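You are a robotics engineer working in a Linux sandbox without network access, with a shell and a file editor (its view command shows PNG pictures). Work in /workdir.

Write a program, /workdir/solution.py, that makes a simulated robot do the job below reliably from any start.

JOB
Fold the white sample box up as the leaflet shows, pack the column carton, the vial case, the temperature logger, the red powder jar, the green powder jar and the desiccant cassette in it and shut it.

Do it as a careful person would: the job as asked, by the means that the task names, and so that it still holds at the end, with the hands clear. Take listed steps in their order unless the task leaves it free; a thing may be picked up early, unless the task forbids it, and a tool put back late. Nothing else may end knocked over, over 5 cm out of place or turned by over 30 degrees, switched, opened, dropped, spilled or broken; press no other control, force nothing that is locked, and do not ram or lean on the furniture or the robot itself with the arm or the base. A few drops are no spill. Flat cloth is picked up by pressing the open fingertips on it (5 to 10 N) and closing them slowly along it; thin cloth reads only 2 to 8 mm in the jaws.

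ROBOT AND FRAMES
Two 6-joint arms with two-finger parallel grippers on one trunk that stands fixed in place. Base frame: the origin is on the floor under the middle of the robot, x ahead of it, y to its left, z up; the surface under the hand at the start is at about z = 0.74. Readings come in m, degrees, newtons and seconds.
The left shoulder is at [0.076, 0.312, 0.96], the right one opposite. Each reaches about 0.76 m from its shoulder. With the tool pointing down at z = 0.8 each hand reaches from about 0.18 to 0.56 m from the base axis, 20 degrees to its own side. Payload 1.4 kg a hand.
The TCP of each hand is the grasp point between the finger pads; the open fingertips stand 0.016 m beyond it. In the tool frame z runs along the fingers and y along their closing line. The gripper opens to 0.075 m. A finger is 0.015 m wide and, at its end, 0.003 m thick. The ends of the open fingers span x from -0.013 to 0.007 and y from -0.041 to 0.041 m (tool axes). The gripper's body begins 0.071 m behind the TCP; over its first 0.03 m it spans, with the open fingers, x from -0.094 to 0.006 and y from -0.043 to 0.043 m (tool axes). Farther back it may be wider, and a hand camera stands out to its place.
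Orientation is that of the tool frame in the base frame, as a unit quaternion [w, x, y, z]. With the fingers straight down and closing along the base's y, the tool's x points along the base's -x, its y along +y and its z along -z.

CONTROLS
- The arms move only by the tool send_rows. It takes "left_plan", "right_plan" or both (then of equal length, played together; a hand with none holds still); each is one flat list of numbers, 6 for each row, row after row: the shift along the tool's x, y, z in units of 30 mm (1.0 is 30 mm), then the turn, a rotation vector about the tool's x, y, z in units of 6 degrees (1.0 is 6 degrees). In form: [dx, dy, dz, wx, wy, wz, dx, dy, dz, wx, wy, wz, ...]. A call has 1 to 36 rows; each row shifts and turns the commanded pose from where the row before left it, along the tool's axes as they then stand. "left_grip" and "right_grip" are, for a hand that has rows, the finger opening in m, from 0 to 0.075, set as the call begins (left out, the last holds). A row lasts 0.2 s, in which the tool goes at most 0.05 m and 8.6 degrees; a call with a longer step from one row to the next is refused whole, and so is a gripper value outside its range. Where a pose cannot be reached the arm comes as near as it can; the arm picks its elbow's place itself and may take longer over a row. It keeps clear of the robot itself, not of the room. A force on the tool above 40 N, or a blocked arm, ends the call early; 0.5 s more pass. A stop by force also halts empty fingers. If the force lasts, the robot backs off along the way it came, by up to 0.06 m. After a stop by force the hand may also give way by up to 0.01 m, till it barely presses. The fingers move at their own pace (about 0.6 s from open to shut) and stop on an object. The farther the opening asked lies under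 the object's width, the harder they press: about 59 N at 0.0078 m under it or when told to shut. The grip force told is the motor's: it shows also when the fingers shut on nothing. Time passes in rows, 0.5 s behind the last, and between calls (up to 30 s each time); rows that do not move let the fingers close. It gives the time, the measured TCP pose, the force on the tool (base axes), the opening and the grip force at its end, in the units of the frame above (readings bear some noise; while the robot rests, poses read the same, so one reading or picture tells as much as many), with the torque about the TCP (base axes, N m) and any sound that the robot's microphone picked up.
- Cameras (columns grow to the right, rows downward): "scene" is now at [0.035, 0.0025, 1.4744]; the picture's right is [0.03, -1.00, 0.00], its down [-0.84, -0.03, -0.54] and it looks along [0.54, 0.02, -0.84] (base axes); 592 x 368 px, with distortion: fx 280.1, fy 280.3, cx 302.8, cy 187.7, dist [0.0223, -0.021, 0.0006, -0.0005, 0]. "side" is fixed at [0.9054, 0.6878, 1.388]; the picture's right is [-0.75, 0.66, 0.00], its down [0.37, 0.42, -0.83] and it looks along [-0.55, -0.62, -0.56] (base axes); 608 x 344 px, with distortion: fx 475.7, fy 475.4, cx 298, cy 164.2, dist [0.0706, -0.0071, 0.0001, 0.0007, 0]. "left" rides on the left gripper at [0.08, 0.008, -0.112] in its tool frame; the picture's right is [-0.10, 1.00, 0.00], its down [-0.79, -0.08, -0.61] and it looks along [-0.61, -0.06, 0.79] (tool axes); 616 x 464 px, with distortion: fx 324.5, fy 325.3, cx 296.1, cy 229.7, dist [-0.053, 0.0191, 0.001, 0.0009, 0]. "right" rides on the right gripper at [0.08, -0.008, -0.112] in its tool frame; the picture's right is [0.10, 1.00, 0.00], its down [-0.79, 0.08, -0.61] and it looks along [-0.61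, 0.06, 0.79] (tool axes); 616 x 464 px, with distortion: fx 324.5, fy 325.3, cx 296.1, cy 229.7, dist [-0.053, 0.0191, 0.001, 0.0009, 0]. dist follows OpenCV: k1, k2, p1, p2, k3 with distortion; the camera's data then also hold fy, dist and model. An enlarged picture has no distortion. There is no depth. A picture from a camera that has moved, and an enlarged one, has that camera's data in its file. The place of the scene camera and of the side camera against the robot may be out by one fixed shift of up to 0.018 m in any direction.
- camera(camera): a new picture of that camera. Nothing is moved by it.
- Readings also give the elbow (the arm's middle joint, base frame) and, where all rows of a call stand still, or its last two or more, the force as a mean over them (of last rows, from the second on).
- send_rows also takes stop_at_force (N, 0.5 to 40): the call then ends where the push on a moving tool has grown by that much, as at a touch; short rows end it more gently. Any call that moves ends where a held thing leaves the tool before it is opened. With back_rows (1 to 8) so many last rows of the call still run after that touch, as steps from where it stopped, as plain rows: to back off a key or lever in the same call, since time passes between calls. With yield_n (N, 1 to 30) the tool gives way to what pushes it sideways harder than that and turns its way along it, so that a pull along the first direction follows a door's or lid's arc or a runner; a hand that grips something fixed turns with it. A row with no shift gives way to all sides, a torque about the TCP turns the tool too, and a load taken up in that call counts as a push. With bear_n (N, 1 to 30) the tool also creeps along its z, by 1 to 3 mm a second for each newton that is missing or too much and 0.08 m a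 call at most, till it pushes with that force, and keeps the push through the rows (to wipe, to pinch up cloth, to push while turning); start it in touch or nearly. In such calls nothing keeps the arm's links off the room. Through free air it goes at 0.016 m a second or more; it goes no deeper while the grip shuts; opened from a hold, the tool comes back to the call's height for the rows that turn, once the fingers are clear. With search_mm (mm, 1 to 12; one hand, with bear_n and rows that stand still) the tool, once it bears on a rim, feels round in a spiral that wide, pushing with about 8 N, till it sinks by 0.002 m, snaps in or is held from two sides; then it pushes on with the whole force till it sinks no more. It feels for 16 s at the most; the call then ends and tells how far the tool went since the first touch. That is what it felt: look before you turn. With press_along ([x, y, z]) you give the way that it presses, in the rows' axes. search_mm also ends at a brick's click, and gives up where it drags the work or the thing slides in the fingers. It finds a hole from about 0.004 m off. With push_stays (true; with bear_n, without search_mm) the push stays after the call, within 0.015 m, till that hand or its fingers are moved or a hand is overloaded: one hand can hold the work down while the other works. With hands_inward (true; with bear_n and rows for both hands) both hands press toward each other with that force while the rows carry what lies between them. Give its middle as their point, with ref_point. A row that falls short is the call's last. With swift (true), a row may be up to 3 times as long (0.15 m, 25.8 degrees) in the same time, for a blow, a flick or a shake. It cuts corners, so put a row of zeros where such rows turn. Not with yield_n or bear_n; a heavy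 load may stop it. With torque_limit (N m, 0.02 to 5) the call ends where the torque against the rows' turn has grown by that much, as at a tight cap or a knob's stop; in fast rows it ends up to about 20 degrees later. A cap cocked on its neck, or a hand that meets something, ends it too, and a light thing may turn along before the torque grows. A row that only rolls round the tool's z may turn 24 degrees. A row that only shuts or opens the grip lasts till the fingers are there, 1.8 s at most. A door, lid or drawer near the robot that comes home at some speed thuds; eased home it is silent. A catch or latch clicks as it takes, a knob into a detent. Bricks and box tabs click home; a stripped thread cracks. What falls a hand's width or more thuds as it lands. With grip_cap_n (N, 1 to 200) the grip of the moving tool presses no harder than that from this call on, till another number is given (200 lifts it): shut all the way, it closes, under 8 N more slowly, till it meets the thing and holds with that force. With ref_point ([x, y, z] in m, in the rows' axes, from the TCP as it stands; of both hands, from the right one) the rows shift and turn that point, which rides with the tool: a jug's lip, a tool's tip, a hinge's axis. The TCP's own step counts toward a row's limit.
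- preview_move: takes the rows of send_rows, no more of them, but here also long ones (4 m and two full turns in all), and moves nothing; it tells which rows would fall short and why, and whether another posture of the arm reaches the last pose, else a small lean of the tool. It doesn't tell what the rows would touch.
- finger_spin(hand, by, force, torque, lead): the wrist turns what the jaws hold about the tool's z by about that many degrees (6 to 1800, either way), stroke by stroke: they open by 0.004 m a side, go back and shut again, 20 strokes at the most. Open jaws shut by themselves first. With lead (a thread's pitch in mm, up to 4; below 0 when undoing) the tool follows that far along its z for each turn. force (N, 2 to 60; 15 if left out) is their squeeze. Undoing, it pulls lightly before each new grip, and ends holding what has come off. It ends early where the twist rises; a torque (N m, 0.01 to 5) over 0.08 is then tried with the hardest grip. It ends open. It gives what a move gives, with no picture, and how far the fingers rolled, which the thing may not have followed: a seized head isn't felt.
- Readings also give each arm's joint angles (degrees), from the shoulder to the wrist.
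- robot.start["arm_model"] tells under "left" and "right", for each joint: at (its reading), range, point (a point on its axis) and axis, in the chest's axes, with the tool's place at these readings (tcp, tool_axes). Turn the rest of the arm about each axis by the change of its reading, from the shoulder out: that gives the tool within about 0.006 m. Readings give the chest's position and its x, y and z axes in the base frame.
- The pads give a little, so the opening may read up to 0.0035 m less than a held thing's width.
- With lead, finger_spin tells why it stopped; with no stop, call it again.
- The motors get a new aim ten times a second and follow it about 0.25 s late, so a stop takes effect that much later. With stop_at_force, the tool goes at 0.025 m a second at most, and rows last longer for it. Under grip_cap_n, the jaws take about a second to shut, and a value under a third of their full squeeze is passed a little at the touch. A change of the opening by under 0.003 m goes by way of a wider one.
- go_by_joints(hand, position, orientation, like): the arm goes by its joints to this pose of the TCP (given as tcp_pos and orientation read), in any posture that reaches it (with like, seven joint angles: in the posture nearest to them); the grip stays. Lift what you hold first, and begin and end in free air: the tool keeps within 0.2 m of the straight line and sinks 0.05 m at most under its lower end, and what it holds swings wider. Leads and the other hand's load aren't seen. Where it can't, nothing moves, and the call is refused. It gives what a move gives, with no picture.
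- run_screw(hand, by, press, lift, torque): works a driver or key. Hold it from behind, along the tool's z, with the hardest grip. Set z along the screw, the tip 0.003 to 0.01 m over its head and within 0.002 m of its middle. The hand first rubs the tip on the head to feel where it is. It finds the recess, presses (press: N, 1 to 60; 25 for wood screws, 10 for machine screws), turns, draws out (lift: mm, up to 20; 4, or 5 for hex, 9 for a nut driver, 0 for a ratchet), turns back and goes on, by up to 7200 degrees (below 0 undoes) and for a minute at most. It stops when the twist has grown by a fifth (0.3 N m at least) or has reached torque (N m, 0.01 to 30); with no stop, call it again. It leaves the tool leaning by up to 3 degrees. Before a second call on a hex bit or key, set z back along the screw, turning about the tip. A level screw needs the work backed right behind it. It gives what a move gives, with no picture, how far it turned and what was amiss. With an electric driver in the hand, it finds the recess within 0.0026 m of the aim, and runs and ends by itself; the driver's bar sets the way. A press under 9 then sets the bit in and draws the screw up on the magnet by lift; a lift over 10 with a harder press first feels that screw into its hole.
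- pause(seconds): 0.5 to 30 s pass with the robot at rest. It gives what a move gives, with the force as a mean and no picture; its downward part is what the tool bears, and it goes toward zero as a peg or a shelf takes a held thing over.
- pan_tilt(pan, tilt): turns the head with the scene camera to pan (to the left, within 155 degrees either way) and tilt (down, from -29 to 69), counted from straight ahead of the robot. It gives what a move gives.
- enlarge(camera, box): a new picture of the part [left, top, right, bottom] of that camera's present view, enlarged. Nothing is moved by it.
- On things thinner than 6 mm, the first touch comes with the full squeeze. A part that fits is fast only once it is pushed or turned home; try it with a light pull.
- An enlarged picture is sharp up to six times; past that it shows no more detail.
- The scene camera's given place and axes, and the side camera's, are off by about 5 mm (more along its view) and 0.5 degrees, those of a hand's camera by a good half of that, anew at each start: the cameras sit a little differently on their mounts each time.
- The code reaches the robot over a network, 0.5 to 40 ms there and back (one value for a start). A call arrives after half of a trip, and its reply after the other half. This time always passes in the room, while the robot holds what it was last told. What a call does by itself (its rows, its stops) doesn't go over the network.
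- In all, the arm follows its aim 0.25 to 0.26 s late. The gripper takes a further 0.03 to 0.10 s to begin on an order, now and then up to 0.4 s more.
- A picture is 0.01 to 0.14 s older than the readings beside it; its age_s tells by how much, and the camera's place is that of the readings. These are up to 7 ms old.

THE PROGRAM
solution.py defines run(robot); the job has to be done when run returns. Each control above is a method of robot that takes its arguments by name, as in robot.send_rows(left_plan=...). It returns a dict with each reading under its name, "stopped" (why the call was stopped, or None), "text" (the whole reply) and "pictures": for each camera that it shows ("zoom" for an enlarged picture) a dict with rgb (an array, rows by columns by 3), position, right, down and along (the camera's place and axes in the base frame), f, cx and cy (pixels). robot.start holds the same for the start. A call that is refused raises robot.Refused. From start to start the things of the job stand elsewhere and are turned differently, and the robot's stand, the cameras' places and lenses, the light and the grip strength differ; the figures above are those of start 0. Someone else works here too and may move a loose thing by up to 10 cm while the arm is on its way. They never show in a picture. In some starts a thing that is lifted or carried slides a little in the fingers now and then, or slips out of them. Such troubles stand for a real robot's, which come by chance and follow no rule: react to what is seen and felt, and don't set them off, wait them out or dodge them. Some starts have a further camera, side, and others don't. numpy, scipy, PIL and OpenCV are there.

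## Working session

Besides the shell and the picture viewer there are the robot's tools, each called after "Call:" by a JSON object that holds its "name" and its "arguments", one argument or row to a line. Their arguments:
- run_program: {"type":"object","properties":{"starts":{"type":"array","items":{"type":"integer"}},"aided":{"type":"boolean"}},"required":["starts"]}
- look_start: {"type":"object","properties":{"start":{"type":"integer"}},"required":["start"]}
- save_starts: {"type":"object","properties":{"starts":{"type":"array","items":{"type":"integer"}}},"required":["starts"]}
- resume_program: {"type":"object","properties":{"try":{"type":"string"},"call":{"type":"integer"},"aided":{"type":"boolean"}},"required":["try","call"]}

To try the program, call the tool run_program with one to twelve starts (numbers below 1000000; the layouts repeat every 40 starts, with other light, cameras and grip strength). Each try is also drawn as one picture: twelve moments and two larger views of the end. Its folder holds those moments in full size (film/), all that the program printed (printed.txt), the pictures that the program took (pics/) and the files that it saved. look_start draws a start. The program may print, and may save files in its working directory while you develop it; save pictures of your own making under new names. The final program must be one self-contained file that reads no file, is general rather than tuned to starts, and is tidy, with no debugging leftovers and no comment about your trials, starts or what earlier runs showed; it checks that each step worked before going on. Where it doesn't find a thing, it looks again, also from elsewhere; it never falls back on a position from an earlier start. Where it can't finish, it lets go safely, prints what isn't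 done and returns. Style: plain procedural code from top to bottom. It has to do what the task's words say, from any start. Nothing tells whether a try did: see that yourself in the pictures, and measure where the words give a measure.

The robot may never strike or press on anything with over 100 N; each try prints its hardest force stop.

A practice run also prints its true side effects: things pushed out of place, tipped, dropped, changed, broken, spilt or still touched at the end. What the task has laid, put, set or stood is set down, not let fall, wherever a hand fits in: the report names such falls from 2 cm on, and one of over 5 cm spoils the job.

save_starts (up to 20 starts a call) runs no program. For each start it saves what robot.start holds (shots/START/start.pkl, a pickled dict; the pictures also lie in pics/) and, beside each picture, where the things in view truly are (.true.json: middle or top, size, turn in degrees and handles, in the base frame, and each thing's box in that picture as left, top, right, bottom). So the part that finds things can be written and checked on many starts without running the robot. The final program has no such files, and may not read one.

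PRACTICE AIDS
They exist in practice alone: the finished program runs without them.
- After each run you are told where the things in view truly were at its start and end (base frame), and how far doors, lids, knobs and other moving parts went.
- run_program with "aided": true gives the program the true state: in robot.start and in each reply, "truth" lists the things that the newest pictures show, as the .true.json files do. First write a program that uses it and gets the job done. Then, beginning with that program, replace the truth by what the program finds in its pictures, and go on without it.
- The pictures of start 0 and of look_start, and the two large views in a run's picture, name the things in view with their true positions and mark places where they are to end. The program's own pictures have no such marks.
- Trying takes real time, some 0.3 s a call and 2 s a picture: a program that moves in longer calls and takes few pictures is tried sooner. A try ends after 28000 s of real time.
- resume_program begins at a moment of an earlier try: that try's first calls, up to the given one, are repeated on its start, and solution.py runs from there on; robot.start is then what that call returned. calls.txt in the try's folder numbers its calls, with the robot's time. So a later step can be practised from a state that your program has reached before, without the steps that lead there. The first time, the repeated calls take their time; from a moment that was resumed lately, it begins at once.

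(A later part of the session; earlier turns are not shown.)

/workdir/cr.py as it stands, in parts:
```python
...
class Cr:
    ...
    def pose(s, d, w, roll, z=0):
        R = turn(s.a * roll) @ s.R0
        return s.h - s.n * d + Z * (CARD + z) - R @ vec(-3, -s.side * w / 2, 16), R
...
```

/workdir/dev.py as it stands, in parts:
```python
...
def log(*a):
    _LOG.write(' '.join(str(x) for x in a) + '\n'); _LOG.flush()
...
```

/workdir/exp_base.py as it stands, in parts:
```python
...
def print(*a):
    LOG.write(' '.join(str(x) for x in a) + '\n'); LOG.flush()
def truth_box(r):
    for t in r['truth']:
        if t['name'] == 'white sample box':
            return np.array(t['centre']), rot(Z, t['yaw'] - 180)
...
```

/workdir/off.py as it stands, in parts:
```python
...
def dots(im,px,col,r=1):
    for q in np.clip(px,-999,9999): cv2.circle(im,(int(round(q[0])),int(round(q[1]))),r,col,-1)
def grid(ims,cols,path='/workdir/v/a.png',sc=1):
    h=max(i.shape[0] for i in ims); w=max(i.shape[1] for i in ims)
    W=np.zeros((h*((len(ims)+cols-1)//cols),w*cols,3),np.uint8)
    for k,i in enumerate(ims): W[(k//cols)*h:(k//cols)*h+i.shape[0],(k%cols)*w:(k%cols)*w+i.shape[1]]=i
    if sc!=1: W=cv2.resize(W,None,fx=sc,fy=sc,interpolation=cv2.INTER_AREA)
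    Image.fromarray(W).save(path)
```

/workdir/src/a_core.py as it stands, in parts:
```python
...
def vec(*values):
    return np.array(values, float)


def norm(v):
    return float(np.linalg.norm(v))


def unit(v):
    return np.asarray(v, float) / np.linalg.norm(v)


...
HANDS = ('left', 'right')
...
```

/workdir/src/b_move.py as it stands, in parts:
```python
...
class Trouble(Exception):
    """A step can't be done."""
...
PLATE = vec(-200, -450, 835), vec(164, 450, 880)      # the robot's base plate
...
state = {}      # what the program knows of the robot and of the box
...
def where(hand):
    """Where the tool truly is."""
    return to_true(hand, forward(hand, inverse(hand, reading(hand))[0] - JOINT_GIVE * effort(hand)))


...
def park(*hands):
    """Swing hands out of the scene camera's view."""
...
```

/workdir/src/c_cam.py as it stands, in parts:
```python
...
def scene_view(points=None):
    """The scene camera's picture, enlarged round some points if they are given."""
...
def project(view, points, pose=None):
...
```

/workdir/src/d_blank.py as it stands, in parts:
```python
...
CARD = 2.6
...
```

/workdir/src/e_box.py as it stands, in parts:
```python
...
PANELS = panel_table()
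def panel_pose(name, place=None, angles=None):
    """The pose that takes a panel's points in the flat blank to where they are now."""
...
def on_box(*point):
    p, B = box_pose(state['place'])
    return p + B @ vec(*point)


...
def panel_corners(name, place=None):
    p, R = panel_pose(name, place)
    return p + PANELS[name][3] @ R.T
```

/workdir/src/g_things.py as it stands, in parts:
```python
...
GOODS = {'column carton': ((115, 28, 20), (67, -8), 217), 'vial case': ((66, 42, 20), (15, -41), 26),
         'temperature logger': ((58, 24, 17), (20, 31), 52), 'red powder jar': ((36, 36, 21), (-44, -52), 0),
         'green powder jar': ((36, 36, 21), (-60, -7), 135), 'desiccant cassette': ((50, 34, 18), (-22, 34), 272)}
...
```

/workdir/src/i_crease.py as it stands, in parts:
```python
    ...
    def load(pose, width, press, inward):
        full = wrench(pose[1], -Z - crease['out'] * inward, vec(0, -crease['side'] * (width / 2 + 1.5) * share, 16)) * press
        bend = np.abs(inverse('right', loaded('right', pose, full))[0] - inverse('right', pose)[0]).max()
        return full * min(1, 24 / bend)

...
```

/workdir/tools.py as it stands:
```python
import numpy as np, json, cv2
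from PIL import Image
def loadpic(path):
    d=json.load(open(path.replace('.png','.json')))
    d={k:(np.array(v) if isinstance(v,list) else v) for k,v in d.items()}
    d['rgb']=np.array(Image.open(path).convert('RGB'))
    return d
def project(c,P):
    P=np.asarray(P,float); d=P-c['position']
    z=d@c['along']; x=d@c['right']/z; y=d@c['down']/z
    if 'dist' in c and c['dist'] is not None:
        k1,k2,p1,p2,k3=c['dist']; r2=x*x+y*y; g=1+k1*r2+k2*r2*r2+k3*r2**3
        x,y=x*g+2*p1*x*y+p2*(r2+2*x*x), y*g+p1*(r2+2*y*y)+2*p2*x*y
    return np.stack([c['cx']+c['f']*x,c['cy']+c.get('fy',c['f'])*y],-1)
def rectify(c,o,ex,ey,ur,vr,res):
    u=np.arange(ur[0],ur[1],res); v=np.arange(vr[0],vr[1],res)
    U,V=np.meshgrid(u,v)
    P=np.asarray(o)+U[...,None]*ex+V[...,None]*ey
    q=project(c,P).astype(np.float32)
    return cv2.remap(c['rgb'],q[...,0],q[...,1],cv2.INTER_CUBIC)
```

```bash
cd /workdir; cat e25.py; cut -c1-150 runs/053_start17/log.txt | head -60;  sed -n '8,75p' runs/081_start4/log.txt | cut -c1-120
```

```text
def flatten(crease, target, press):
    pin = min(70 - crease['width'] * cos(crease['angle']) - 1.3 * sin(crease['angle']), 64)
    def step(angle, roll):
        pin, slope = bite_now(crease)[0], -sin(angle) / cos(angle)
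        return pin, (0.4 + slope * pin) / (sin(roll) + slope * cos(roll)), roll
    if not (straddle(crease, pin) and bear(crease, [(pin, 75, -2), (pin, 75, 26)], 16, 0.15, swivel=5)): return
    trace(crease, 'rolled')
    for angle, roll, N, inward, share, rest in ((112, 27, 18, 0.2, 1, 0), (134, 28, 18, 0.15, 0.5, 0), (146, 25, press, 0.08, 0, 1), (target, 20, press, 0.08, -0.5, 26)):
        s = step(angle, roll)
        if not bear(crease, [s], N, inward, share, rest=rest, grip=s[1] if angle < 150 else None, grip_cap_n=40): return
        trace(crease, 'flat %d o%.0f r%.0f' % (angle, s[1], s[2]))
def run(robot):
    robot = _Proxy(robot); restore(robot, '045_start17', 'walls'); look()
    for name in ('near wall', 'far wall', 'far wall'):
        crease = best_crease(name); flatten(crease, 154, 25); let_go(crease); look()
    checkpoint('walls')
   look #155 t286 nS=84 fS=75 nFE~-6 nBE~-7 box [ 368. -221.    1.]
#159 rolled d55 o74 r28 N17 f17 g0 lag47 nS=89 b0
#160 flat 112 o51 r27 d52 o54 r28 N22 f23 g0 lag62 nS=112 b0
#161 flat 134 o39 r28 d51 o39 r29 N22 f20 g0 lag62 nS=137 b0
#162 flat 146 o33 r25 d46 o33 r26 N29 f25 g2 lag68 nS=142 nFE=-17 nBE=-17 b-2
#163 flat 154 o29 r20 d47 o34 r21 N29 f25 g3 lag58 nS=145 nFE=-25 nBE=-25 b-2
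#164 open d50 o75 r20 N10 f10 g0 lag14  b-2
   look #165 t307 nS=86 fS=75 nFE=-8 nBE=-8 box [ 370. -222.    1.]
#169 rolled d61 o74 r25 N21 f24 g0 lag85 fS=91 b-0
#170 flat 112 o57 r27 d61 o57 r27 N20 f20 g0 lag95 fS=112 b-0
#171 flat 134 o46 r28 d58 o46 r28 N14 f21 g0 lag86 fS=129 b-0
#172 flat 146 o38 r25 d57 o39 r25 N15 f21 g4 lag88 fS=137 fFE=-6 fBE=-6 b-1
#173 flat 154 o35 r20 d56 o39 r20 N16 f19 g5 lag87 fS=139 fFE=-11 fBE=-11 b-1
#174 open d55 o74 r20 N12 f13 g0 lag46 fS=82 b-1
   look #175 t331 nS=86 fS=82 nFE~-8 nBE~-8 box [ 368. -222.    2.]
#178 rolled d69 o74 r24 N22 f20 g0 lag83 fS=100 b-0
#179 flat 112 o64 r27 d68 o63 r27 N23 f16 g0 lag91 fS=113 b-1
#180 flat 134 o51 r28 d67 o50 r28 N16 f18 g0 lag83 fS=129 b-3
#181 flat 146 o44 r25 d68 o45 r25 N15 f20 g3 lag85 fS=138 fFE=-8 fBE=-8 b-3
#182 flat 154 o42 r20 d68 o45 r20 N16 f18 g4 lag85 fS=141 fFE=-14 fBE=-14 b-3
#183 open d64 o75 r21 N10 f11 g0 lag46 fS=91 b-3
   look #184 t352 nS=86 fS=84 nFE~-8 fFE=1 nBE~-8 fBE=1 box [ 363. -223.    2.]
CHECKPOINT walls call 184 t 352.2 nS=86 fS=84 nFE~-8 fFE=1 nBE~-8 fBE=1 box [ 363. -223.    2.]
   look #45 t99  [ 452. -230.   14.]
  make room -2 [ 440. -228.   24.] 2
   look #51 t118  [ 451. -228.   15.]
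     roll d7 o59 r17 nS=23
     roll d3 o40 r34 nS=18
   look #63 t145 nS=18 [ 450. -229.   15.]
  make room -1 [ 392. -200.    0.] 8
   look #69 t158  [ 414. -210.   12.]
     roll d14 o60 r16 nS=42
     roll d11 o53 r31 nS=61
     draw d9 o50 r33 nS=59
   look #81 t180 nS=29 [ 416. -209.   12.]
     roll d18 o57 r16 nS=56
     roll d16 o37 r30 nS=95
     draw d17 o19 r31 nS=119
     draw d15 o15 r31 nS=122
   look #95 t205 nS=69 [ 418. -209.   12.]
     flat 77  d44 o74 r27 nS=76
  #101 STOP row 2 (right hand): the force on the tool passed its limit  of 5
   look #105 t221  [ 420. -209.   12.]
     flat 77  d42 o70 r27 nS=80
     flat 112 d41 o42 r28 nS=114
     flat 137 d39 o30 r29 nS=135
     flat 149 d32 o25 r27 nS=139 nFE=-8 nBE=-8
     flat 157 d24 o19 r22 nS=139 nFE=-9 nBE=-9
   look #118 t247 nS=81 nFE=-9 [ 422. -210.   11.]
     flat 112 d51 o52 r28 nS=113 nFE=0
     flat 141 d48 o36 r29 nS=138 nBE=-7
     flat 153 d39 o29 r27 nS=140 nBE=-12
     flat 161 d28 o21 r22 nS=136 nFE=-4 nBE=-4
   look #130 t272 nFE=-4 [ 426. -210.   11.]
  make room 1 [ 404. -200.    0.] 11
   look #139 t291  [ 407. -198.    1.]
     roll d9 o49 r16 fS=21
     roll d7 o0 r30 fS=8
   look #151 t316 fS=8 [ 401. -198.    1.]
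     roll d14 o51 r16 fS=31
  #159 STOP row 6 (right hand): the force on the tool passed its limit  of 13
   look #163 t337 fS=31 [ 390. -199.    1.]
     roll d31 o67 r15 fS=40
  #170 STOP row 12 (right hand): the force on the tool passed its limit of 13
   look #174 t357 fS=40 [ 377. -200.    1.]
     roll d35 o64 r16 fS=58
     roll d31 o35 r31 fS=107
     draw d32 o25 r30 fS=120
   look #187 t386 fS=120 [ 376. -200.    1.]
CHECKPOINT s2_188 call 188 t 387.1 nS=82 fS~120 nFE~-4 nBE=-1 box [ 376. -201.    1.]
   real 709 cpu 31
  #196 TEXT ['heard: thud']
   look #198 t416  [  -7. -362.   59.]
  make room -26 [ 368. -172.  -16.] 0
  #199 TEXT ["right hand out of reach, approached as far as the arm can: row 20 (row 20: the arm would meet the robot's 
  #199 STOP row 20 (right hand): the arm was blocked (arm near the robo of 20
   look #204 t449  [  -7. -362.   59.]
  make room -26 [ 368. -172.  -16.] 0
  #205 TEXT ["right hand out of reach, approached as far as the arm can: row 20 (row 20: the arm would meet the robot's 
   look #210 t482  [  -7. -362.   59.]
  make room -26 [ 368. -172.  -16.] 0
  #211 TEXT ["right hand out of reach, approached as far as the arm can: row 20 (row 20: the arm would meet the robot's 
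   look #216 t516  [  -7. -362.   59.]
  make room -14 [ 368. -228.  -24.] -3
  #217 TEXT ["right hand out of reach, approached as far as the arm can: row 20 (row 20: the arm would meet the robot's 
   look #222 t542  [  -7. -362.   59.]
  make room -14 [ 368. -228.  -24.] -3
  #223 TEXT ["right hand out of reach, approached as far as the arm can: row 20 (row 20: the arm would meet the robot's 
   look #228 t569  [  -7. -362.   59.]
  make room -14 [ 368. -228.  -24.] -3
  #229 TEXT ["right hand out of reach, approached as far as the arm can: row 20 (row 20: the arm would meet the robot's 
```

```bash
cd /workdir
python3 - <<'E'
import pickle,glob
for f in sorted(glob.glob('runs/081_start17/looks/*.pkl'))[:2]+sorted(glob.glob('runs/081_start4/looks/*.pkl'))[7:10]:
    d=pickle.load(open(f,'rb')); print(f,len(d['truth']),[t['name'].replace('white sample box','') for t in d['truth']], d['view']['rgb'].shape, d['view']['f'])
print(d['truth'][-1])
E
for r in 054 056 068 069 070 077 079 080; do echo $r $(ls runs/${r}_start17/pics | grep png | tr '\n' ' '); done; grep -n "def look" -A8 src_old/*.py exp_base.py e3[0-8].py | head -30
```

```text
runs/081_start17/looks/0047.pkl 14 ['', 'column carton', ' inside', 'vial case', 'temperature logger', 'red powder jar', 'green powder jar', 'desiccant cassette', ' right lid wing', ' lid flap', ' right back ear', ' lid', 'folded teal scrub top', 'folded teal scrub top'] (373, 592, 3) [798.1 798.1]
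runs/081_start17/looks/0063.pkl 14 ['', 'column carton', ' inside', 'vial case', 'temperature logger', 'red powder jar', 'green powder jar', 'desiccant cassette', ' right lid wing', ' lid flap', ' right back ear', ' lid', 'folded teal scrub top', 'folded teal scrub top'] (373, 592, 3) [802.3 802.3]
runs/081_start4/looks/0105.pkl 14 ['', 'column carton', ' inside', 'vial case', 'temperature logger', 'red powder jar', 'green powder jar', 'desiccant cassette', ' right lid wing', ' right back ear', ' right side', ' lid', ' lid flap', 'folded teal scrub top'] (373, 592, 3) [734.9 734.9]
runs/081_start4/looks/0118.pkl 14 ['', 'column carton', ' inside', 'vial case', 'temperature logger', 'red powder jar', 'green powder jar', 'desiccant cassette', ' right lid wing', ' right back ear', ' right side', ' lid', ' lid flap', 'folded teal scrub top'] (373, 592, 3) [734.9 734.9]
runs/081_start4/looks/0130.pkl 14 ['', 'column carton', ' inside', 'vial case', 'temperature logger', 'red powder jar', 'green powder jar', 'desiccant cassette', ' right lid wing', ' right back ear', ' right side', ' lid', ' lid flap', 'folded teal scrub top'] (373, 592, 3) [743.8 743.8]
{'name': 'folded teal scrub top', 'centre': [0.518, 0.636, 0.769], 'size': [0.286, 0.372, 0.02], 'yaw': -89.0, 'tilt': 0, 'foot_top_z': [0.76, 0.779]}
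054
056 349_zoom.png
068
069
070 489_zoom.png
077 521_zoom.png 531_zoom.png
079 593_zoom.png 594_zoom.png
080 612_zoom.png 622_zoom.png
src_old/d_blank.py:140:def looking_pose(hand, target, R, distance):
src_old/d_blank.py-141-    """The tool's pose, turned as R, whose camera sees the target above the fingertips."""
src_old/d_blank.py-142-    return target - R @ unit(vec(-0.3, 0, 0.95)) * distance - R @ state['mount'][hand][0], R
src_old/d_blank.py-143-
src_old/d_blank.py-144-
src_old/d_blank.py-145-def survey(place):
src_old/d_blank.py-146-    """Pictures of the blank from several postures of each arm."""
src_old/d_blank.py-147-    postures = {'right': [(-25, -10, -60, 0, -170), (-5, 15, 20, -40, -120), (5, -15, -70, 20, -110), (0, -35, 0, 70, -60), (30, 0, 0, 0, 40),
src_old/d_blank.py-148-                          (25, -20, 60, 20, 90), (0, -10, 80, 30, 110)],ls: cannot access 'runs/054_start17/pics': No such file or directory
ls: cannot access 'runs/068_start17/pics': No such file or directory
ls: cannot access 'runs/069_start17/pics': No such file or directory
```

```bash
cd /workdir; python3 - <<'E'
exec(open('off.py').read())
fs=['runs/081_start17/looks/0047.pkl','runs/081_start2/looks/0053.pkl','runs/081_start4/looks/0118.pkl','runs/081_start4/looks/0187.pkl']
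grid([pickle.load(open(f,'rb'))['view']['rgb'] for f in fs],2)
E
```

```text
(no output)
```

View /workdir/v/a.png

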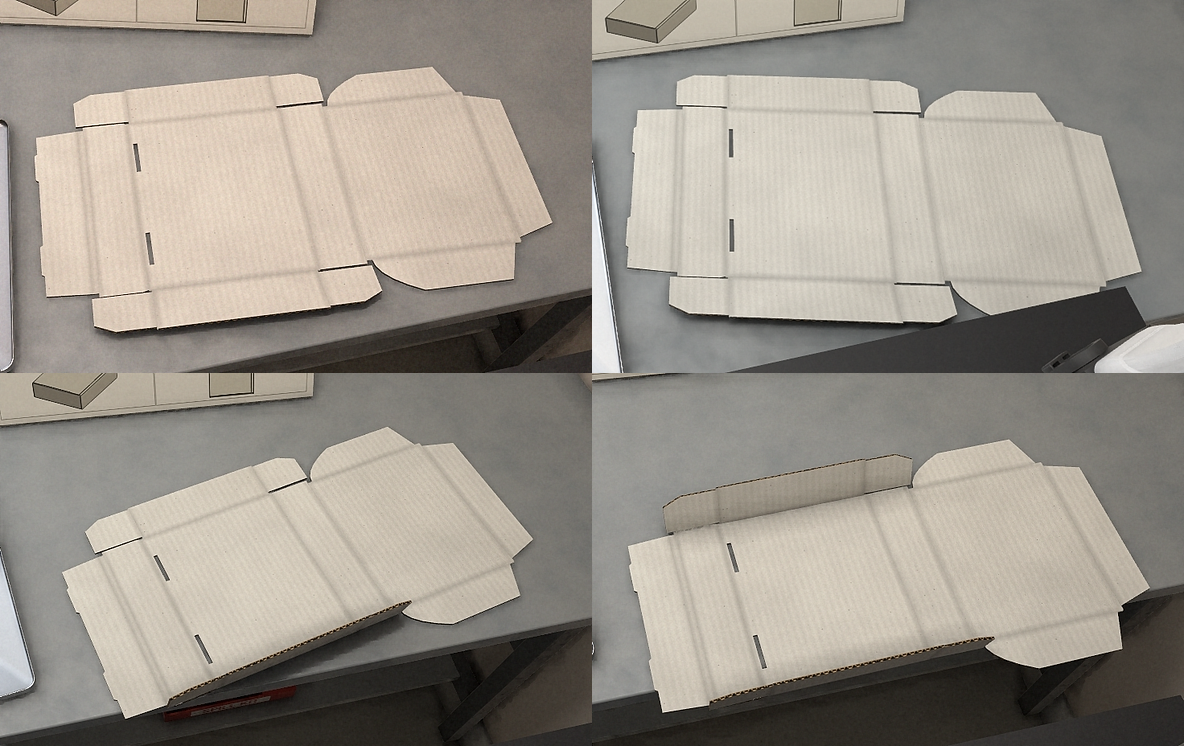

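```bash
cd /workdir; find runs -name "*zoom.png" -newer e20.py | grep -v 081_ | sort | tr '\n' ' '; python3 - <<'E'
exec(open('off.py').read())
fs=['056_start17/pics/349','070_start17/pics/489','077_start17/pics/521','077_start17/pics/531','079_start17/pics/594','080_start17/pics/622']
grid([np.array(Image.open('runs/%s_zoom.png'%f).convert('RGB')) for f in fs],2)
E
ls runs/080_start17/pics runs/080_start17/film; cat runs/080_start17/pics/622_zoom.json
```

```text
runs/080_start17/film:
00_874s.png
01_874s.png
02_920s.png
03_920s.png
04_969s.png
05_969s.png
06_1020s.png
07_1020s.png
08_1082s.png
09_1082s.png
10_1082s.png
11_1082s.png

runs/080_start17/pics:
612_zoom.json
612_zoom.png
622_zoom.json
622_zoom.png
{"position": [0.7866, 0.4562, 1.483], "right": [-0.7353, 0.6777, 0.0], "down": [0.4988, 0.5413, -0.6769], "along": [-0.4587, -0.4978, -0.7361], "f": 1247.4, "cx": 396.1, "cy": 217.7, "age_s": 0.044}
```

View /workdir/v/a.png

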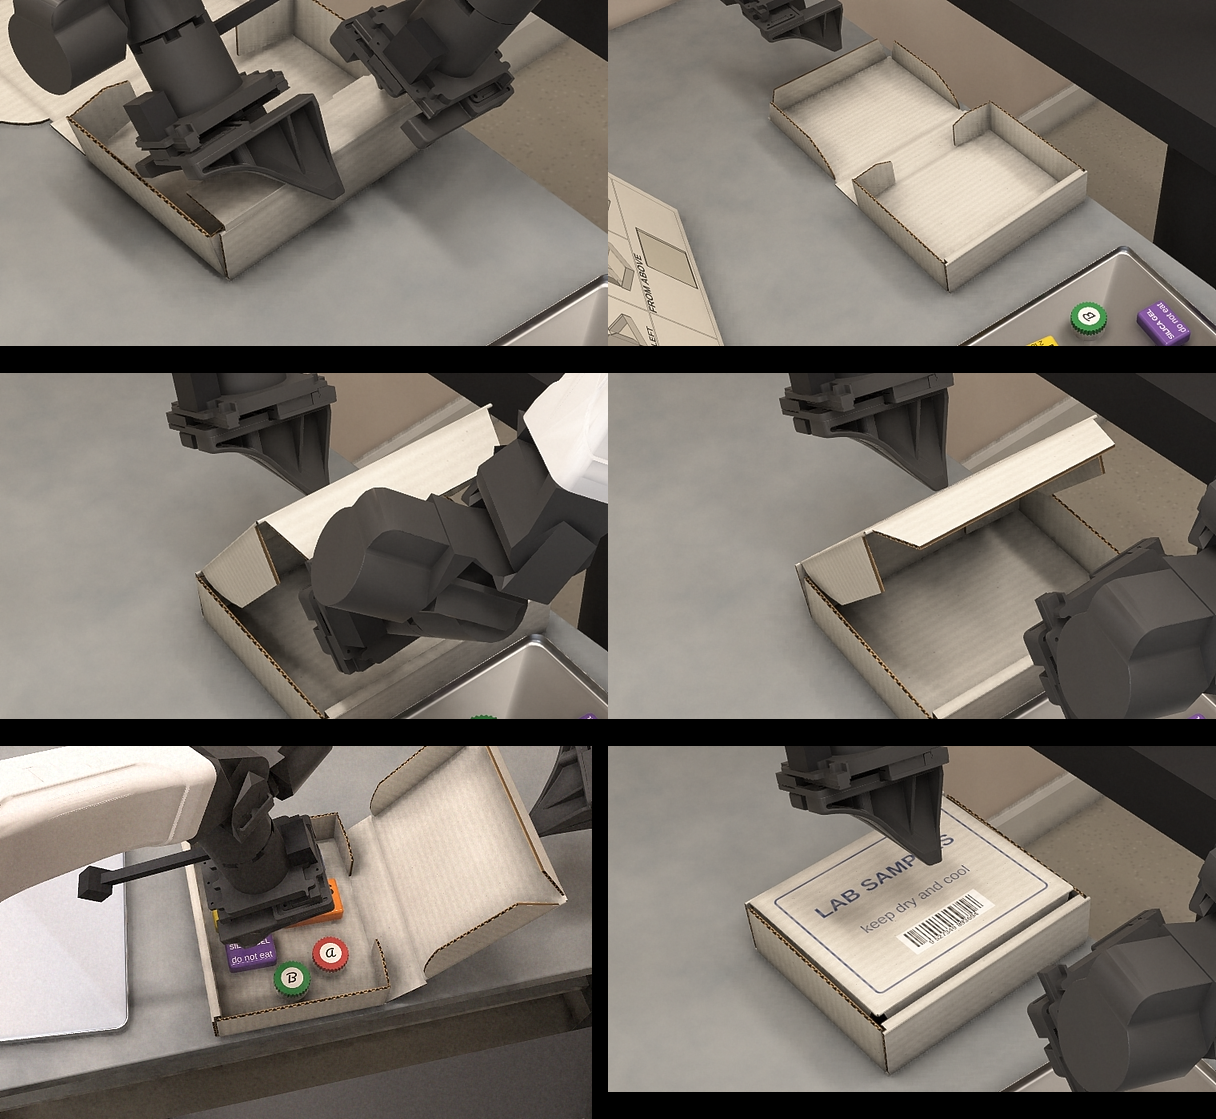

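```bash
cd /workdir; ls runs/079_start17/pics runs/081_start2/pics | head -60 | tr '\n' ' '; python3 - <<'E'
exec(open('off.py').read())
import json
ims=[]
for st in (0,3,7,12,15,18):
    f=glob.glob(f'shots/{st}/pics/*scene.png')[0]; im=np.array(Image.open(f).convert('RGB')); T=json.load(open(f[:-4]+'.true.json')); T=T if isinstance(T,list) else T['things']
    out=[]
    for t in T:
        if t['name'] in GOODS:
            l,tp,r,b=[int(v) for v in t['box']]; hsv=cv2.cvtColor(im[tp:b+1,l:r+1].astype(np.float32)/255,cv2.COLOR_RGB2HSV).reshape(-1,3); k=hsv[:,1]>np.percentile(hsv[:,1],60)
            out.append('%s h%.0f s%.2f v%.2f'%(t['name'][:4],np.median((hsv[k,0]+30)%360-30),np.median(hsv[k,1]),np.median(hsv[k,2])))
    print(st,out)
a=np.array(Image.open('runs/079_start17/pics/593_zoom.png').convert('RGB'))
fs=sorted(glob.glob('runs/081_start2/pics/*left.png'))
grid([a,np.array(Image.open(fs[3]).convert('RGB'))],2)
E
```

```text
runs/079_start17/pics: 593_zoom.json 593_zoom.png 594_zoom.json 594_zoom.png  runs/081_start2/pics: 000_left.json 000_left.png 000_right.json 000_right.png 000_scene.json 000_scene.png 000_side.json 000_side.png 003_scene.json 003_scene.png 004_zoom.json 004_zoom.png 006_right.json 006_right.png 009_right.json 009_right.png 011_right.json 011_right.png 014_right.json 014_right.png 016_right.json 016_right.png 019_right.json 019_right.png 021_right.json 021_right.png 026_left.json 026_left.png 028_left.json 028_left.png 030_left.json 030_left.png 033_left.json 033_left.png 035_left.json 035_left.png 038_left.json 038_left.png 041_zoom.json 041_zoom.png 042_scene.json 042_scene.png 051_zoom.json 051_zoom.png 067_zoom.json 067_zoom.png 084_zoom.json 084_zoom.png 099_zoom.json 099_zoom.png 114_zoom.json 114_zoom.png 128_zoom.json 0 ['colu h219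 s0.55 v0.38', 'vial h25 s0.40 v0.82', 'temp h56 s0.51 v0.84', 'red  h-3 s0.34 v0.75', 'gree h144 s0.33 v0.67', 'desi h257 s0.34 v0.82']
3 ['colu h217 s0.44 v0.67', 'vial h25 s0.59 v0.74', 'temp h51 s0.70 v0.74', 'red  h2 s0.50 v0.71', 'gree h131 s0.39 v0.57', 'desi h268 s0.37 v0.61']
7 ['colu h217 s0.52 v0.59', 'vial h24 s0.58 v0.68', 'temp h51 s0.60 v0.67', 'red  h1 s0.42 v0.65', 'gree h135 s0.36 v0.56', 'desi h267 s0.34 v0.66']
12 ['colu h217 s0.49 v0.68', 'vial h25 s0.60 v0.80', 'temp h50 s0.60 v0.74', 'red  h3 s0.38 v0.68', 'gree h129 s0.29 v0.55', 'desi h266 s0.34 v0.67']
15 ['colu h220 s0.50 v0.57', 'vial h25 s0.62 v0.71', 'temp h51 s0.61 v0.82', 'red  h3 s0.47 v0.78', 'gree h125 s0.32 v0.66', 'desi h275 s0.35 v0.74']
18 ['colu h217 s0.44 v0.74', 'vial h24 s0.59 v0.84', 'temp h51 s0.60 v0.88', 'red  h4 s0.42 v0.73', 'gree h126 s0.26 v0.65', 'desi h272 s0.33 v0.66']
```

View /workdir/v/a.png

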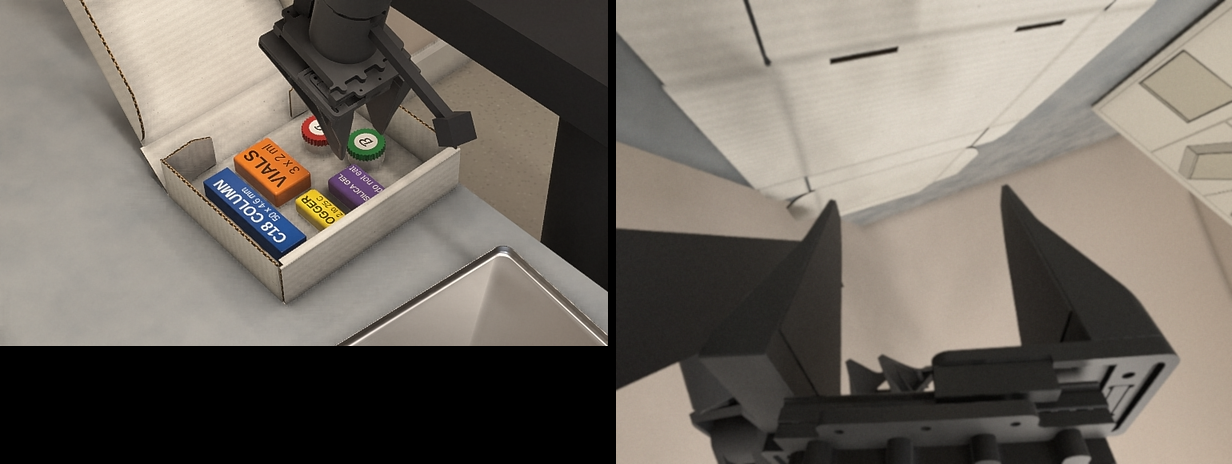

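```bash
cd /workdir; cat > src/e_look.py <<'E'


# ---------------------------------------------------------------- seeing the box
# The hinged model's cut edges and folds are laid over a picture; the state that meets the most of its edges is the true one.

NAMES = list(PANELS)
PARENTS = np.array([NAMES.index(PANELS[name][0] or name) for name in NAMES])
BOUNDS = np.array([(outline.min(0), outline.max(0)) for *_, outline in PANELS.values()])


def edge_table():
    """Points along the panels' borders: the panel's number, the point, the outward normal, and whether it lies on the panel's crease."""
    rows = []
    for index, (name, (parent, crease, out, outline)) in enumerate(PANELS.items()):
        children = [child for child in PANELS.values() if child[0] == name]
        for a, b in zip(outline, np.roll(outline, -1, 0)):
            normal = unit(np.cross(b - a, Z))
            normal *= np.sign(normal @ (a - outline.mean(0)))
            count = int(norm(b - a) / 4.5)
            for point in (a + (b - a) * (i + 0.5) / count for i in range(count)):
                if parent and not any(abs((point - child[1]) @ child[2]) < 0.1 for child in children):
                    rows.append((index, point, normal, abs((point - crease) @ out) < 0.1))
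    return [np.array(column) for column in zip(*rows)]


EDGES = edge_table()


def moved_by(names):
    """The numbers of the panels that move with some creases."""
    moved = set()
    for index, name in enumerate(NAMES):
        if name in names or PARENTS[index] in moved:
            moved.add(index)
    return sorted(moved)


def box_edges(view, place, angles, unknown=()):
    """The edges that a camera sees: points, the way across each in the picture, weights, and whether that way has to lead into the dark."""
    poses = [panel_pose(name, place, angles) for name in NAMES]
    origins, turns = np.array([pose[0] for pose in poses]), np.array([pose[1] for pose in poses])
    index, points, normals, fold = EDGES
    camera = view['pose'][0]
    R = turns[index]
    points, normals, faces = origins[index] + np.einsum('nij,nj->ni', R, points), np.einsum('nij,nj->ni', R, normals), R[:, :, 2]
    eye = camera - points
    eye /= np.linalg.norm(eye, axis=1)[:, None]
    others = turns[PARENTS[index], :, 2]
    facing, open_cut = np.sum(faces * eye, 1), ~fold & (np.sum(normals * eye, 1) > 0.3)
    convex = np.minimum(facing, np.sum(others * eye, 1)) < 0
    front = faces * np.sign(facing)[:, None]
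    aside = np.where(fold[:, None], (faces + others) * np.where(convex, -0.9, 1.3)[:, None], front * CARD / 2)
    weights = np.where(fold, (np.sum(faces * others, 1) < 0.85) * np.where(convex, 0.7, 0.3), 1) * ~np.isin(index, unknown)
    # Take out what the other panels or the robot's plate hide.
    local, lens = (points - origins[:, None]) @ turns, np.einsum('ki,kij->kj', camera - origins, turns)[:, None]
    part = (CARD / 2 - local[..., 2]) / (lens[..., 2] - local[..., 2])
    hit = (local + part[..., None] * (lens - local))[..., :2]
    hides = (part * norm(camera - points[0]) > 4.5) & (part < 1) & np.all((hit > BOUNDS[:, None, 0, :2]) & (hit < BOUNDS[:, None, 1, :2]), -1)
    hides[list(unknown)] = hides[index, np.arange(len(index))] = False
    seen = (weights > 0) & ~hides.any(0) & (points[:, 0] + eye[:, 0] * (PLATE[1][2] - points[:, 2]) / eye[:, 2] > PLATE[1][0])
    pixels = project(view, points)
    along = project(view, points + np.cross(normals, faces)) - pixels
    length = np.linalg.norm(along, axis=1) + 1e-9
    across = along[:, ::-1] * vec(1, -1) / length[:, None]
    across *= np.sign(np.sum(across * (project(view, points + normals - front) - pixels), 1))[:, None]
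    weights = weights * length / length.max()
    rear = seen & open_cut
    return (np.vstack([(points + aside)[seen], (points - aside)[rear]]), np.vstack([across[seen], across[rear]]),
            np.concatenate([weights[seen], weights[rear] * 0.6]), np.concatenate([(open_cut & (np.abs(facing) > 0.15))[seen], np.zeros(rear.sum(), bool)]))


def slopes(view, blur):
    """The picture's contrast per pixel, to the right and downward."""
    levels = cv2.GaussianBlur(np.log(view['rgb'] @ vec(0.1, 0.4, 0.5) + 25).astype(np.float32), (0, 0), blur)
    slope = np.stack(np.gradient(levels)[::-1], -1) * np.hypot(blur, 0.7)
    slope[:2] = slope[-2:] = slope[:, :2] = slope[:, -2:] = 0
    return slope


def evidence(view, slope, edges, shifts=np.zeros((1, 3))):
    """How well some edges show in the picture, for each of some shifts of the box."""
    points, across, weights, darker = edges
    pixels = project(view, points + shifts[:, None]).astype(np.float32)
    found = cv2.remap(slope, pixels[..., 0], pixels[..., 1], cv2.INTER_LINEAR)
    step = found[..., 0] * across[:, 0] + found[..., 1] * across[:, 1]
    step = np.maximum(np.where(darker, -step, np.abs(step)) - 0.6 * np.abs(found[..., 0] * across[:, 1] - found[..., 1] * across[:, 0]), 0)
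    return (step / (step + 0.07) - 0.22) @ weights


def match_box(view, place, names, reach, twist):
    """The place of the box, up to `reach` mm and `twist` degrees from a guess, going by the panels whose angles are known."""
    slope = slopes(view, 2)
    grid = np.array([(x, y, 0) for x in range(-reach, reach + 1, 4) for y in range(-reach, reach + 1, 4)], float)
    best = (-np.inf, place)
    for angle in np.arange(-twist, twist + 0.1, 1.5):
        edges = [column[::2] for column in box_edges(view, place + Z * angle, state['angles'], moved_by(names))]
        scores = evidence(view, slope, edges, grid)
        if scores.max() > best[0]:
            best = scores.max(), place + Z * angle + grid[np.argmax(scores)]
    return best[1]


def climb(worth, start, steps):
    """Improve some numbers one at a time, in ever smaller steps."""
    best, value = np.array(start, float), worth(start)
    for step in np.concatenate([np.diag(steps) * scale for scale in (1, 1, 0.5, 0.5, 0.25)]):
        for way in (1, -1):
            while (better := worth(best + step * way)) > value:
                best, value = best + step * way, better
    return best, value


def likely_angles(names):
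    """The states that some creases may be in."""
    if names == ('back wall', 'lid'):
        return [(back, both - back) for back in range(0, 95, 5) for both in np.arange(back - 6, back + (25 if back < 60 else 95), 1.5)]
    if names == ('front wall', 'wall top', 'inner wall'):
        return [(89, 85, 94)] + [(front, top, both - top) for front in range(0, 92, 4) for top in (3, 28) for both in range(40, 130, 5)]
    return [(angle,) for angle in range(-10, 126, 2)] if names else [()]


def fit_box(view, place, names):
    """The box's place and the named creases' angles that fit a picture best, and the share of the edges that were found."""
    def worth(numbers, slope, unknown=()):
        angles = {**state['angles'], **dict(zip(names, numbers[3:]))}
        return evidence(view, slope, box_edges(view, numbers[:3], angles, unknown))[0]

    sharp, soft = slopes(view, 0.8), slopes(view, 1.5)
    place, _ = climb(lambda numbers: worth(numbers, sharp, moved_by(names)), place, (2, 2, 0.6))
    options = sorted(likely_angles(names), key=lambda angles: -worth(vec(*place, *angles), soft))
    starts = []
    for option in options[:40]:
        if len(starts) < 3 and all(norm(np.subtract(option, other)) > 7 for other in starts):
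            starts.append(option)
    fits = [climb(lambda numbers: worth(numbers, sharp), vec(*place, *angles), (1, 1, 0.3) + (2,) * len(names)) for angles in starts]
    numbers, value = max(fits, key=lambda fit: fit[1])
    angles = {**state['angles'], **dict(zip(names, numbers[3:]))}
    return numbers[:3], angles, value / box_edges(view, numbers[:3], angles)[2].sum()


def look(*names, expected=None):
    """Clear the view and measure the box's place and the angles of the named creases."""
    park(*HANDS)
    place = state['place'] if expected is None else expected
    corners = np.vstack([panel_corners(name, place) for name in PANELS])
    if 'lid' in names:
        corners = np.vstack([corners] + [on_box(x, y, z) for x in (-100, 100) for y, z in ((-260, 170), (-90, 215))])
    for reach, twist in ((36, 6), (132, 36)):
        view = scene_view(np.vstack([corners + vec(x, y, 15) for x in (-reach, reach) for y in (-reach, reach)]))
        found, angles, share = fit_box(view, match_box(view, place, names, reach, twist), names)
        seen(view, place, names, found, angles, share)
        if share > 0.13:
            state.update(place=found, angles=angles)
            if reach > 100:
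                look(*names)
            return
    raise Trouble('the box was lost from view')
E
mv src/e_look.py src/f_look.py
cat > t5.py <<'E'
exec(open('off.py').read())
import time,sys
_LONG = dict(nS='near wall', fS='far wall', nFE='near front ear', fFE='far front ear', nBE='near back ear', fBE='far back ear', F='front wall', T='wall top', I='inner wall', B='back wall', L='lid', nW='near wing', fW='far wing', LF='lid flap')
def draw(view,place,angles,sc=2):
    im=cv2.resize(view['rgb'],None,fx=sc,fy=sc,interpolation=cv2.INTER_CUBIC); P,_,w,d=box_edges(view,place,angles); px=(project(view,P)+0.5)*sc-0.5
    dots(im,px[d],(255,0,0),1); dots(im,px[~d],(0,90,255),1); return im
if __name__=='__main__':
  ims=[]
  for run in ('081_start17','081_start2','081_start4'):
    state['angles']=dict.fromkeys(PANELS,0.); 
    for k,f in enumerate(sorted(glob.glob('runs/%s/looks/*.pkl'%run))[:15]):
        d=pickle.load(open(f,'rb')); v=d['view']; t=time.time()
        if run!='081_start4' and k>3: break
        b=[x for x in d['truth'] if x['name']=='white sample box'][0]; tp=vec(b['centre'][0]*1e3,b['centre'][1]*1e3,b['yaw']%360-180)
        names=d['names']; pl=match_box(v,d['before']['place'] if names else tp+(15,-10,3),names,36,6); t1=time.time()-t
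        p,a,share=fit_box(v,pl,names); state['angles']=a
        tr={x['name'][17:]:x['now'] for x in d['truth'] if 'now' in x}
        print(f[5:],names,[round(a[n]) for n in names],'true',tr.get('right side'),tr.get('left side'),'dp',p-tp,'share %.2f'%share,'t %.1f %.1f'%(t1,time.time()-t))
        if f.endswith(('0118.pkl','0187.pkl')): ims.append(draw(v,p,a))
  grid(ims,1)
E
python3 t5.py
```

```text
081_start17/looks/0047.pkl ('near wall',) [15] true None None dp [1.  0.6 0.5] share 0.51 t 0.1 1.2
081_start17/looks/0063.pkl ('near wall',) [28] true None None dp [1.  0.7 0.4] share 0.47 t 0.1 1.2
081_start17/looks/0076.pkl ('near wall',) [14] true None None dp [1.  1.2 0.6] share 0.52 t 0.1 1.3
081_start17/looks/0088.pkl ('near wall',) [24] true None None dp [1.  1.2 0.6] share 0.47 t 0.1 1.3
081_start2/looks/0041.pkl () [] true None None dp [ 0.   1.5 -0.6] share 0.48 t 0.1 0.5
081_start2/looks/0053.pkl ('near wall',) [16] true None None dp [ 0.   1.4 -0.3] share 0.48 t 0.1 1.2
081_start2/looks/0066.pkl ('near wall',) [8] true None None dp [-0.5  1.7 -0.3] share 0.49 t 0.1 1.0
081_start2/looks/0078.pkl ('near wall',) [24] true None None dp [ 0.   0.9 -0.4] share 0.45 t 0.1 1.2
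081_start4/looks/0039.pkl () [] true 0.1 None dp [-1.  -1.5 -0.3] share 0.45 t 0.1 0.5
081_start4/looks/0045.pkl () [] true 0.1 None dp [ 0.  -1.2 -0.1] share 0.53 t 0.2 0.5
081_start4/looks/0051.pkl () [] true 0.1 None dp [-0.5 -2.2 -0.7] share 0.53 t 0.1 0.5
081_start4/looks/0063.pkl ('near wall',) [17] true 17.6 None dp [ 0.  -0.8 -0.4] share 0.52 t 0.1 1.3
081_start4/looks/0069.pkl () [] true 17.6 None dp [-0.8 -1.2 -0.3] share 0.48 t 0.2 0.5
081_start4/looks/0081.pkl ('near wall',) [30] true 29.3 None dp [-1.  -1.3 -0.5] share 0.50 t 0.1 1.1
081_start4/looks/0095.pkl ('near wall',) [72] true 69.1 None dp [-0.8 -1.8 -0.6] share 0.49 t 0.1 1.0
081_start4/looks/0105.pkl ('near wall',) [72] true 68.8 None dp [-1.  -1.8 -0.7] share 0.50 t 0.1 1.2
081_start4/looks/0118.pkl ('near wall',) [80] true 81.3 None dp [-0.5 -0.8  0. ] share 0.46 t 0.1 1.2
081_start4/looks/0130.pkl ('near wall',) [82] true 82.5 None dp [-1.2 -1.1 -0.6] share 0.45 t 0.1 1.3
081_start4/looks/0139.pkl () [] true 82.1 None dp [-1.  -0.5 -0.5] share 0.43 t 0.2 0.5
081_start4/looks/0151.pkl ('far wall',) [8] true 81.9 None dp [-1.  -1.3 -0.7] share 0.42 t 0.1 1.3
081_start4/looks/0163.pkl ('far wall',) [13] true 81.8 None dp [-0.8 -0.8 -0.2] share 0.45 t 0.1 1.2
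081_start4/looks/0174.pkl ('far wall',) [26] true 81.5 None dp [-1.  -1.3 -0.1] share 0.43 t 0.1 1.3
081_start4/looks/0187.pkl ('far wall',) [70] true 81.5 None dp [-1.5 -1.3  0. ] share 0.38 t 0.1 1.3
```

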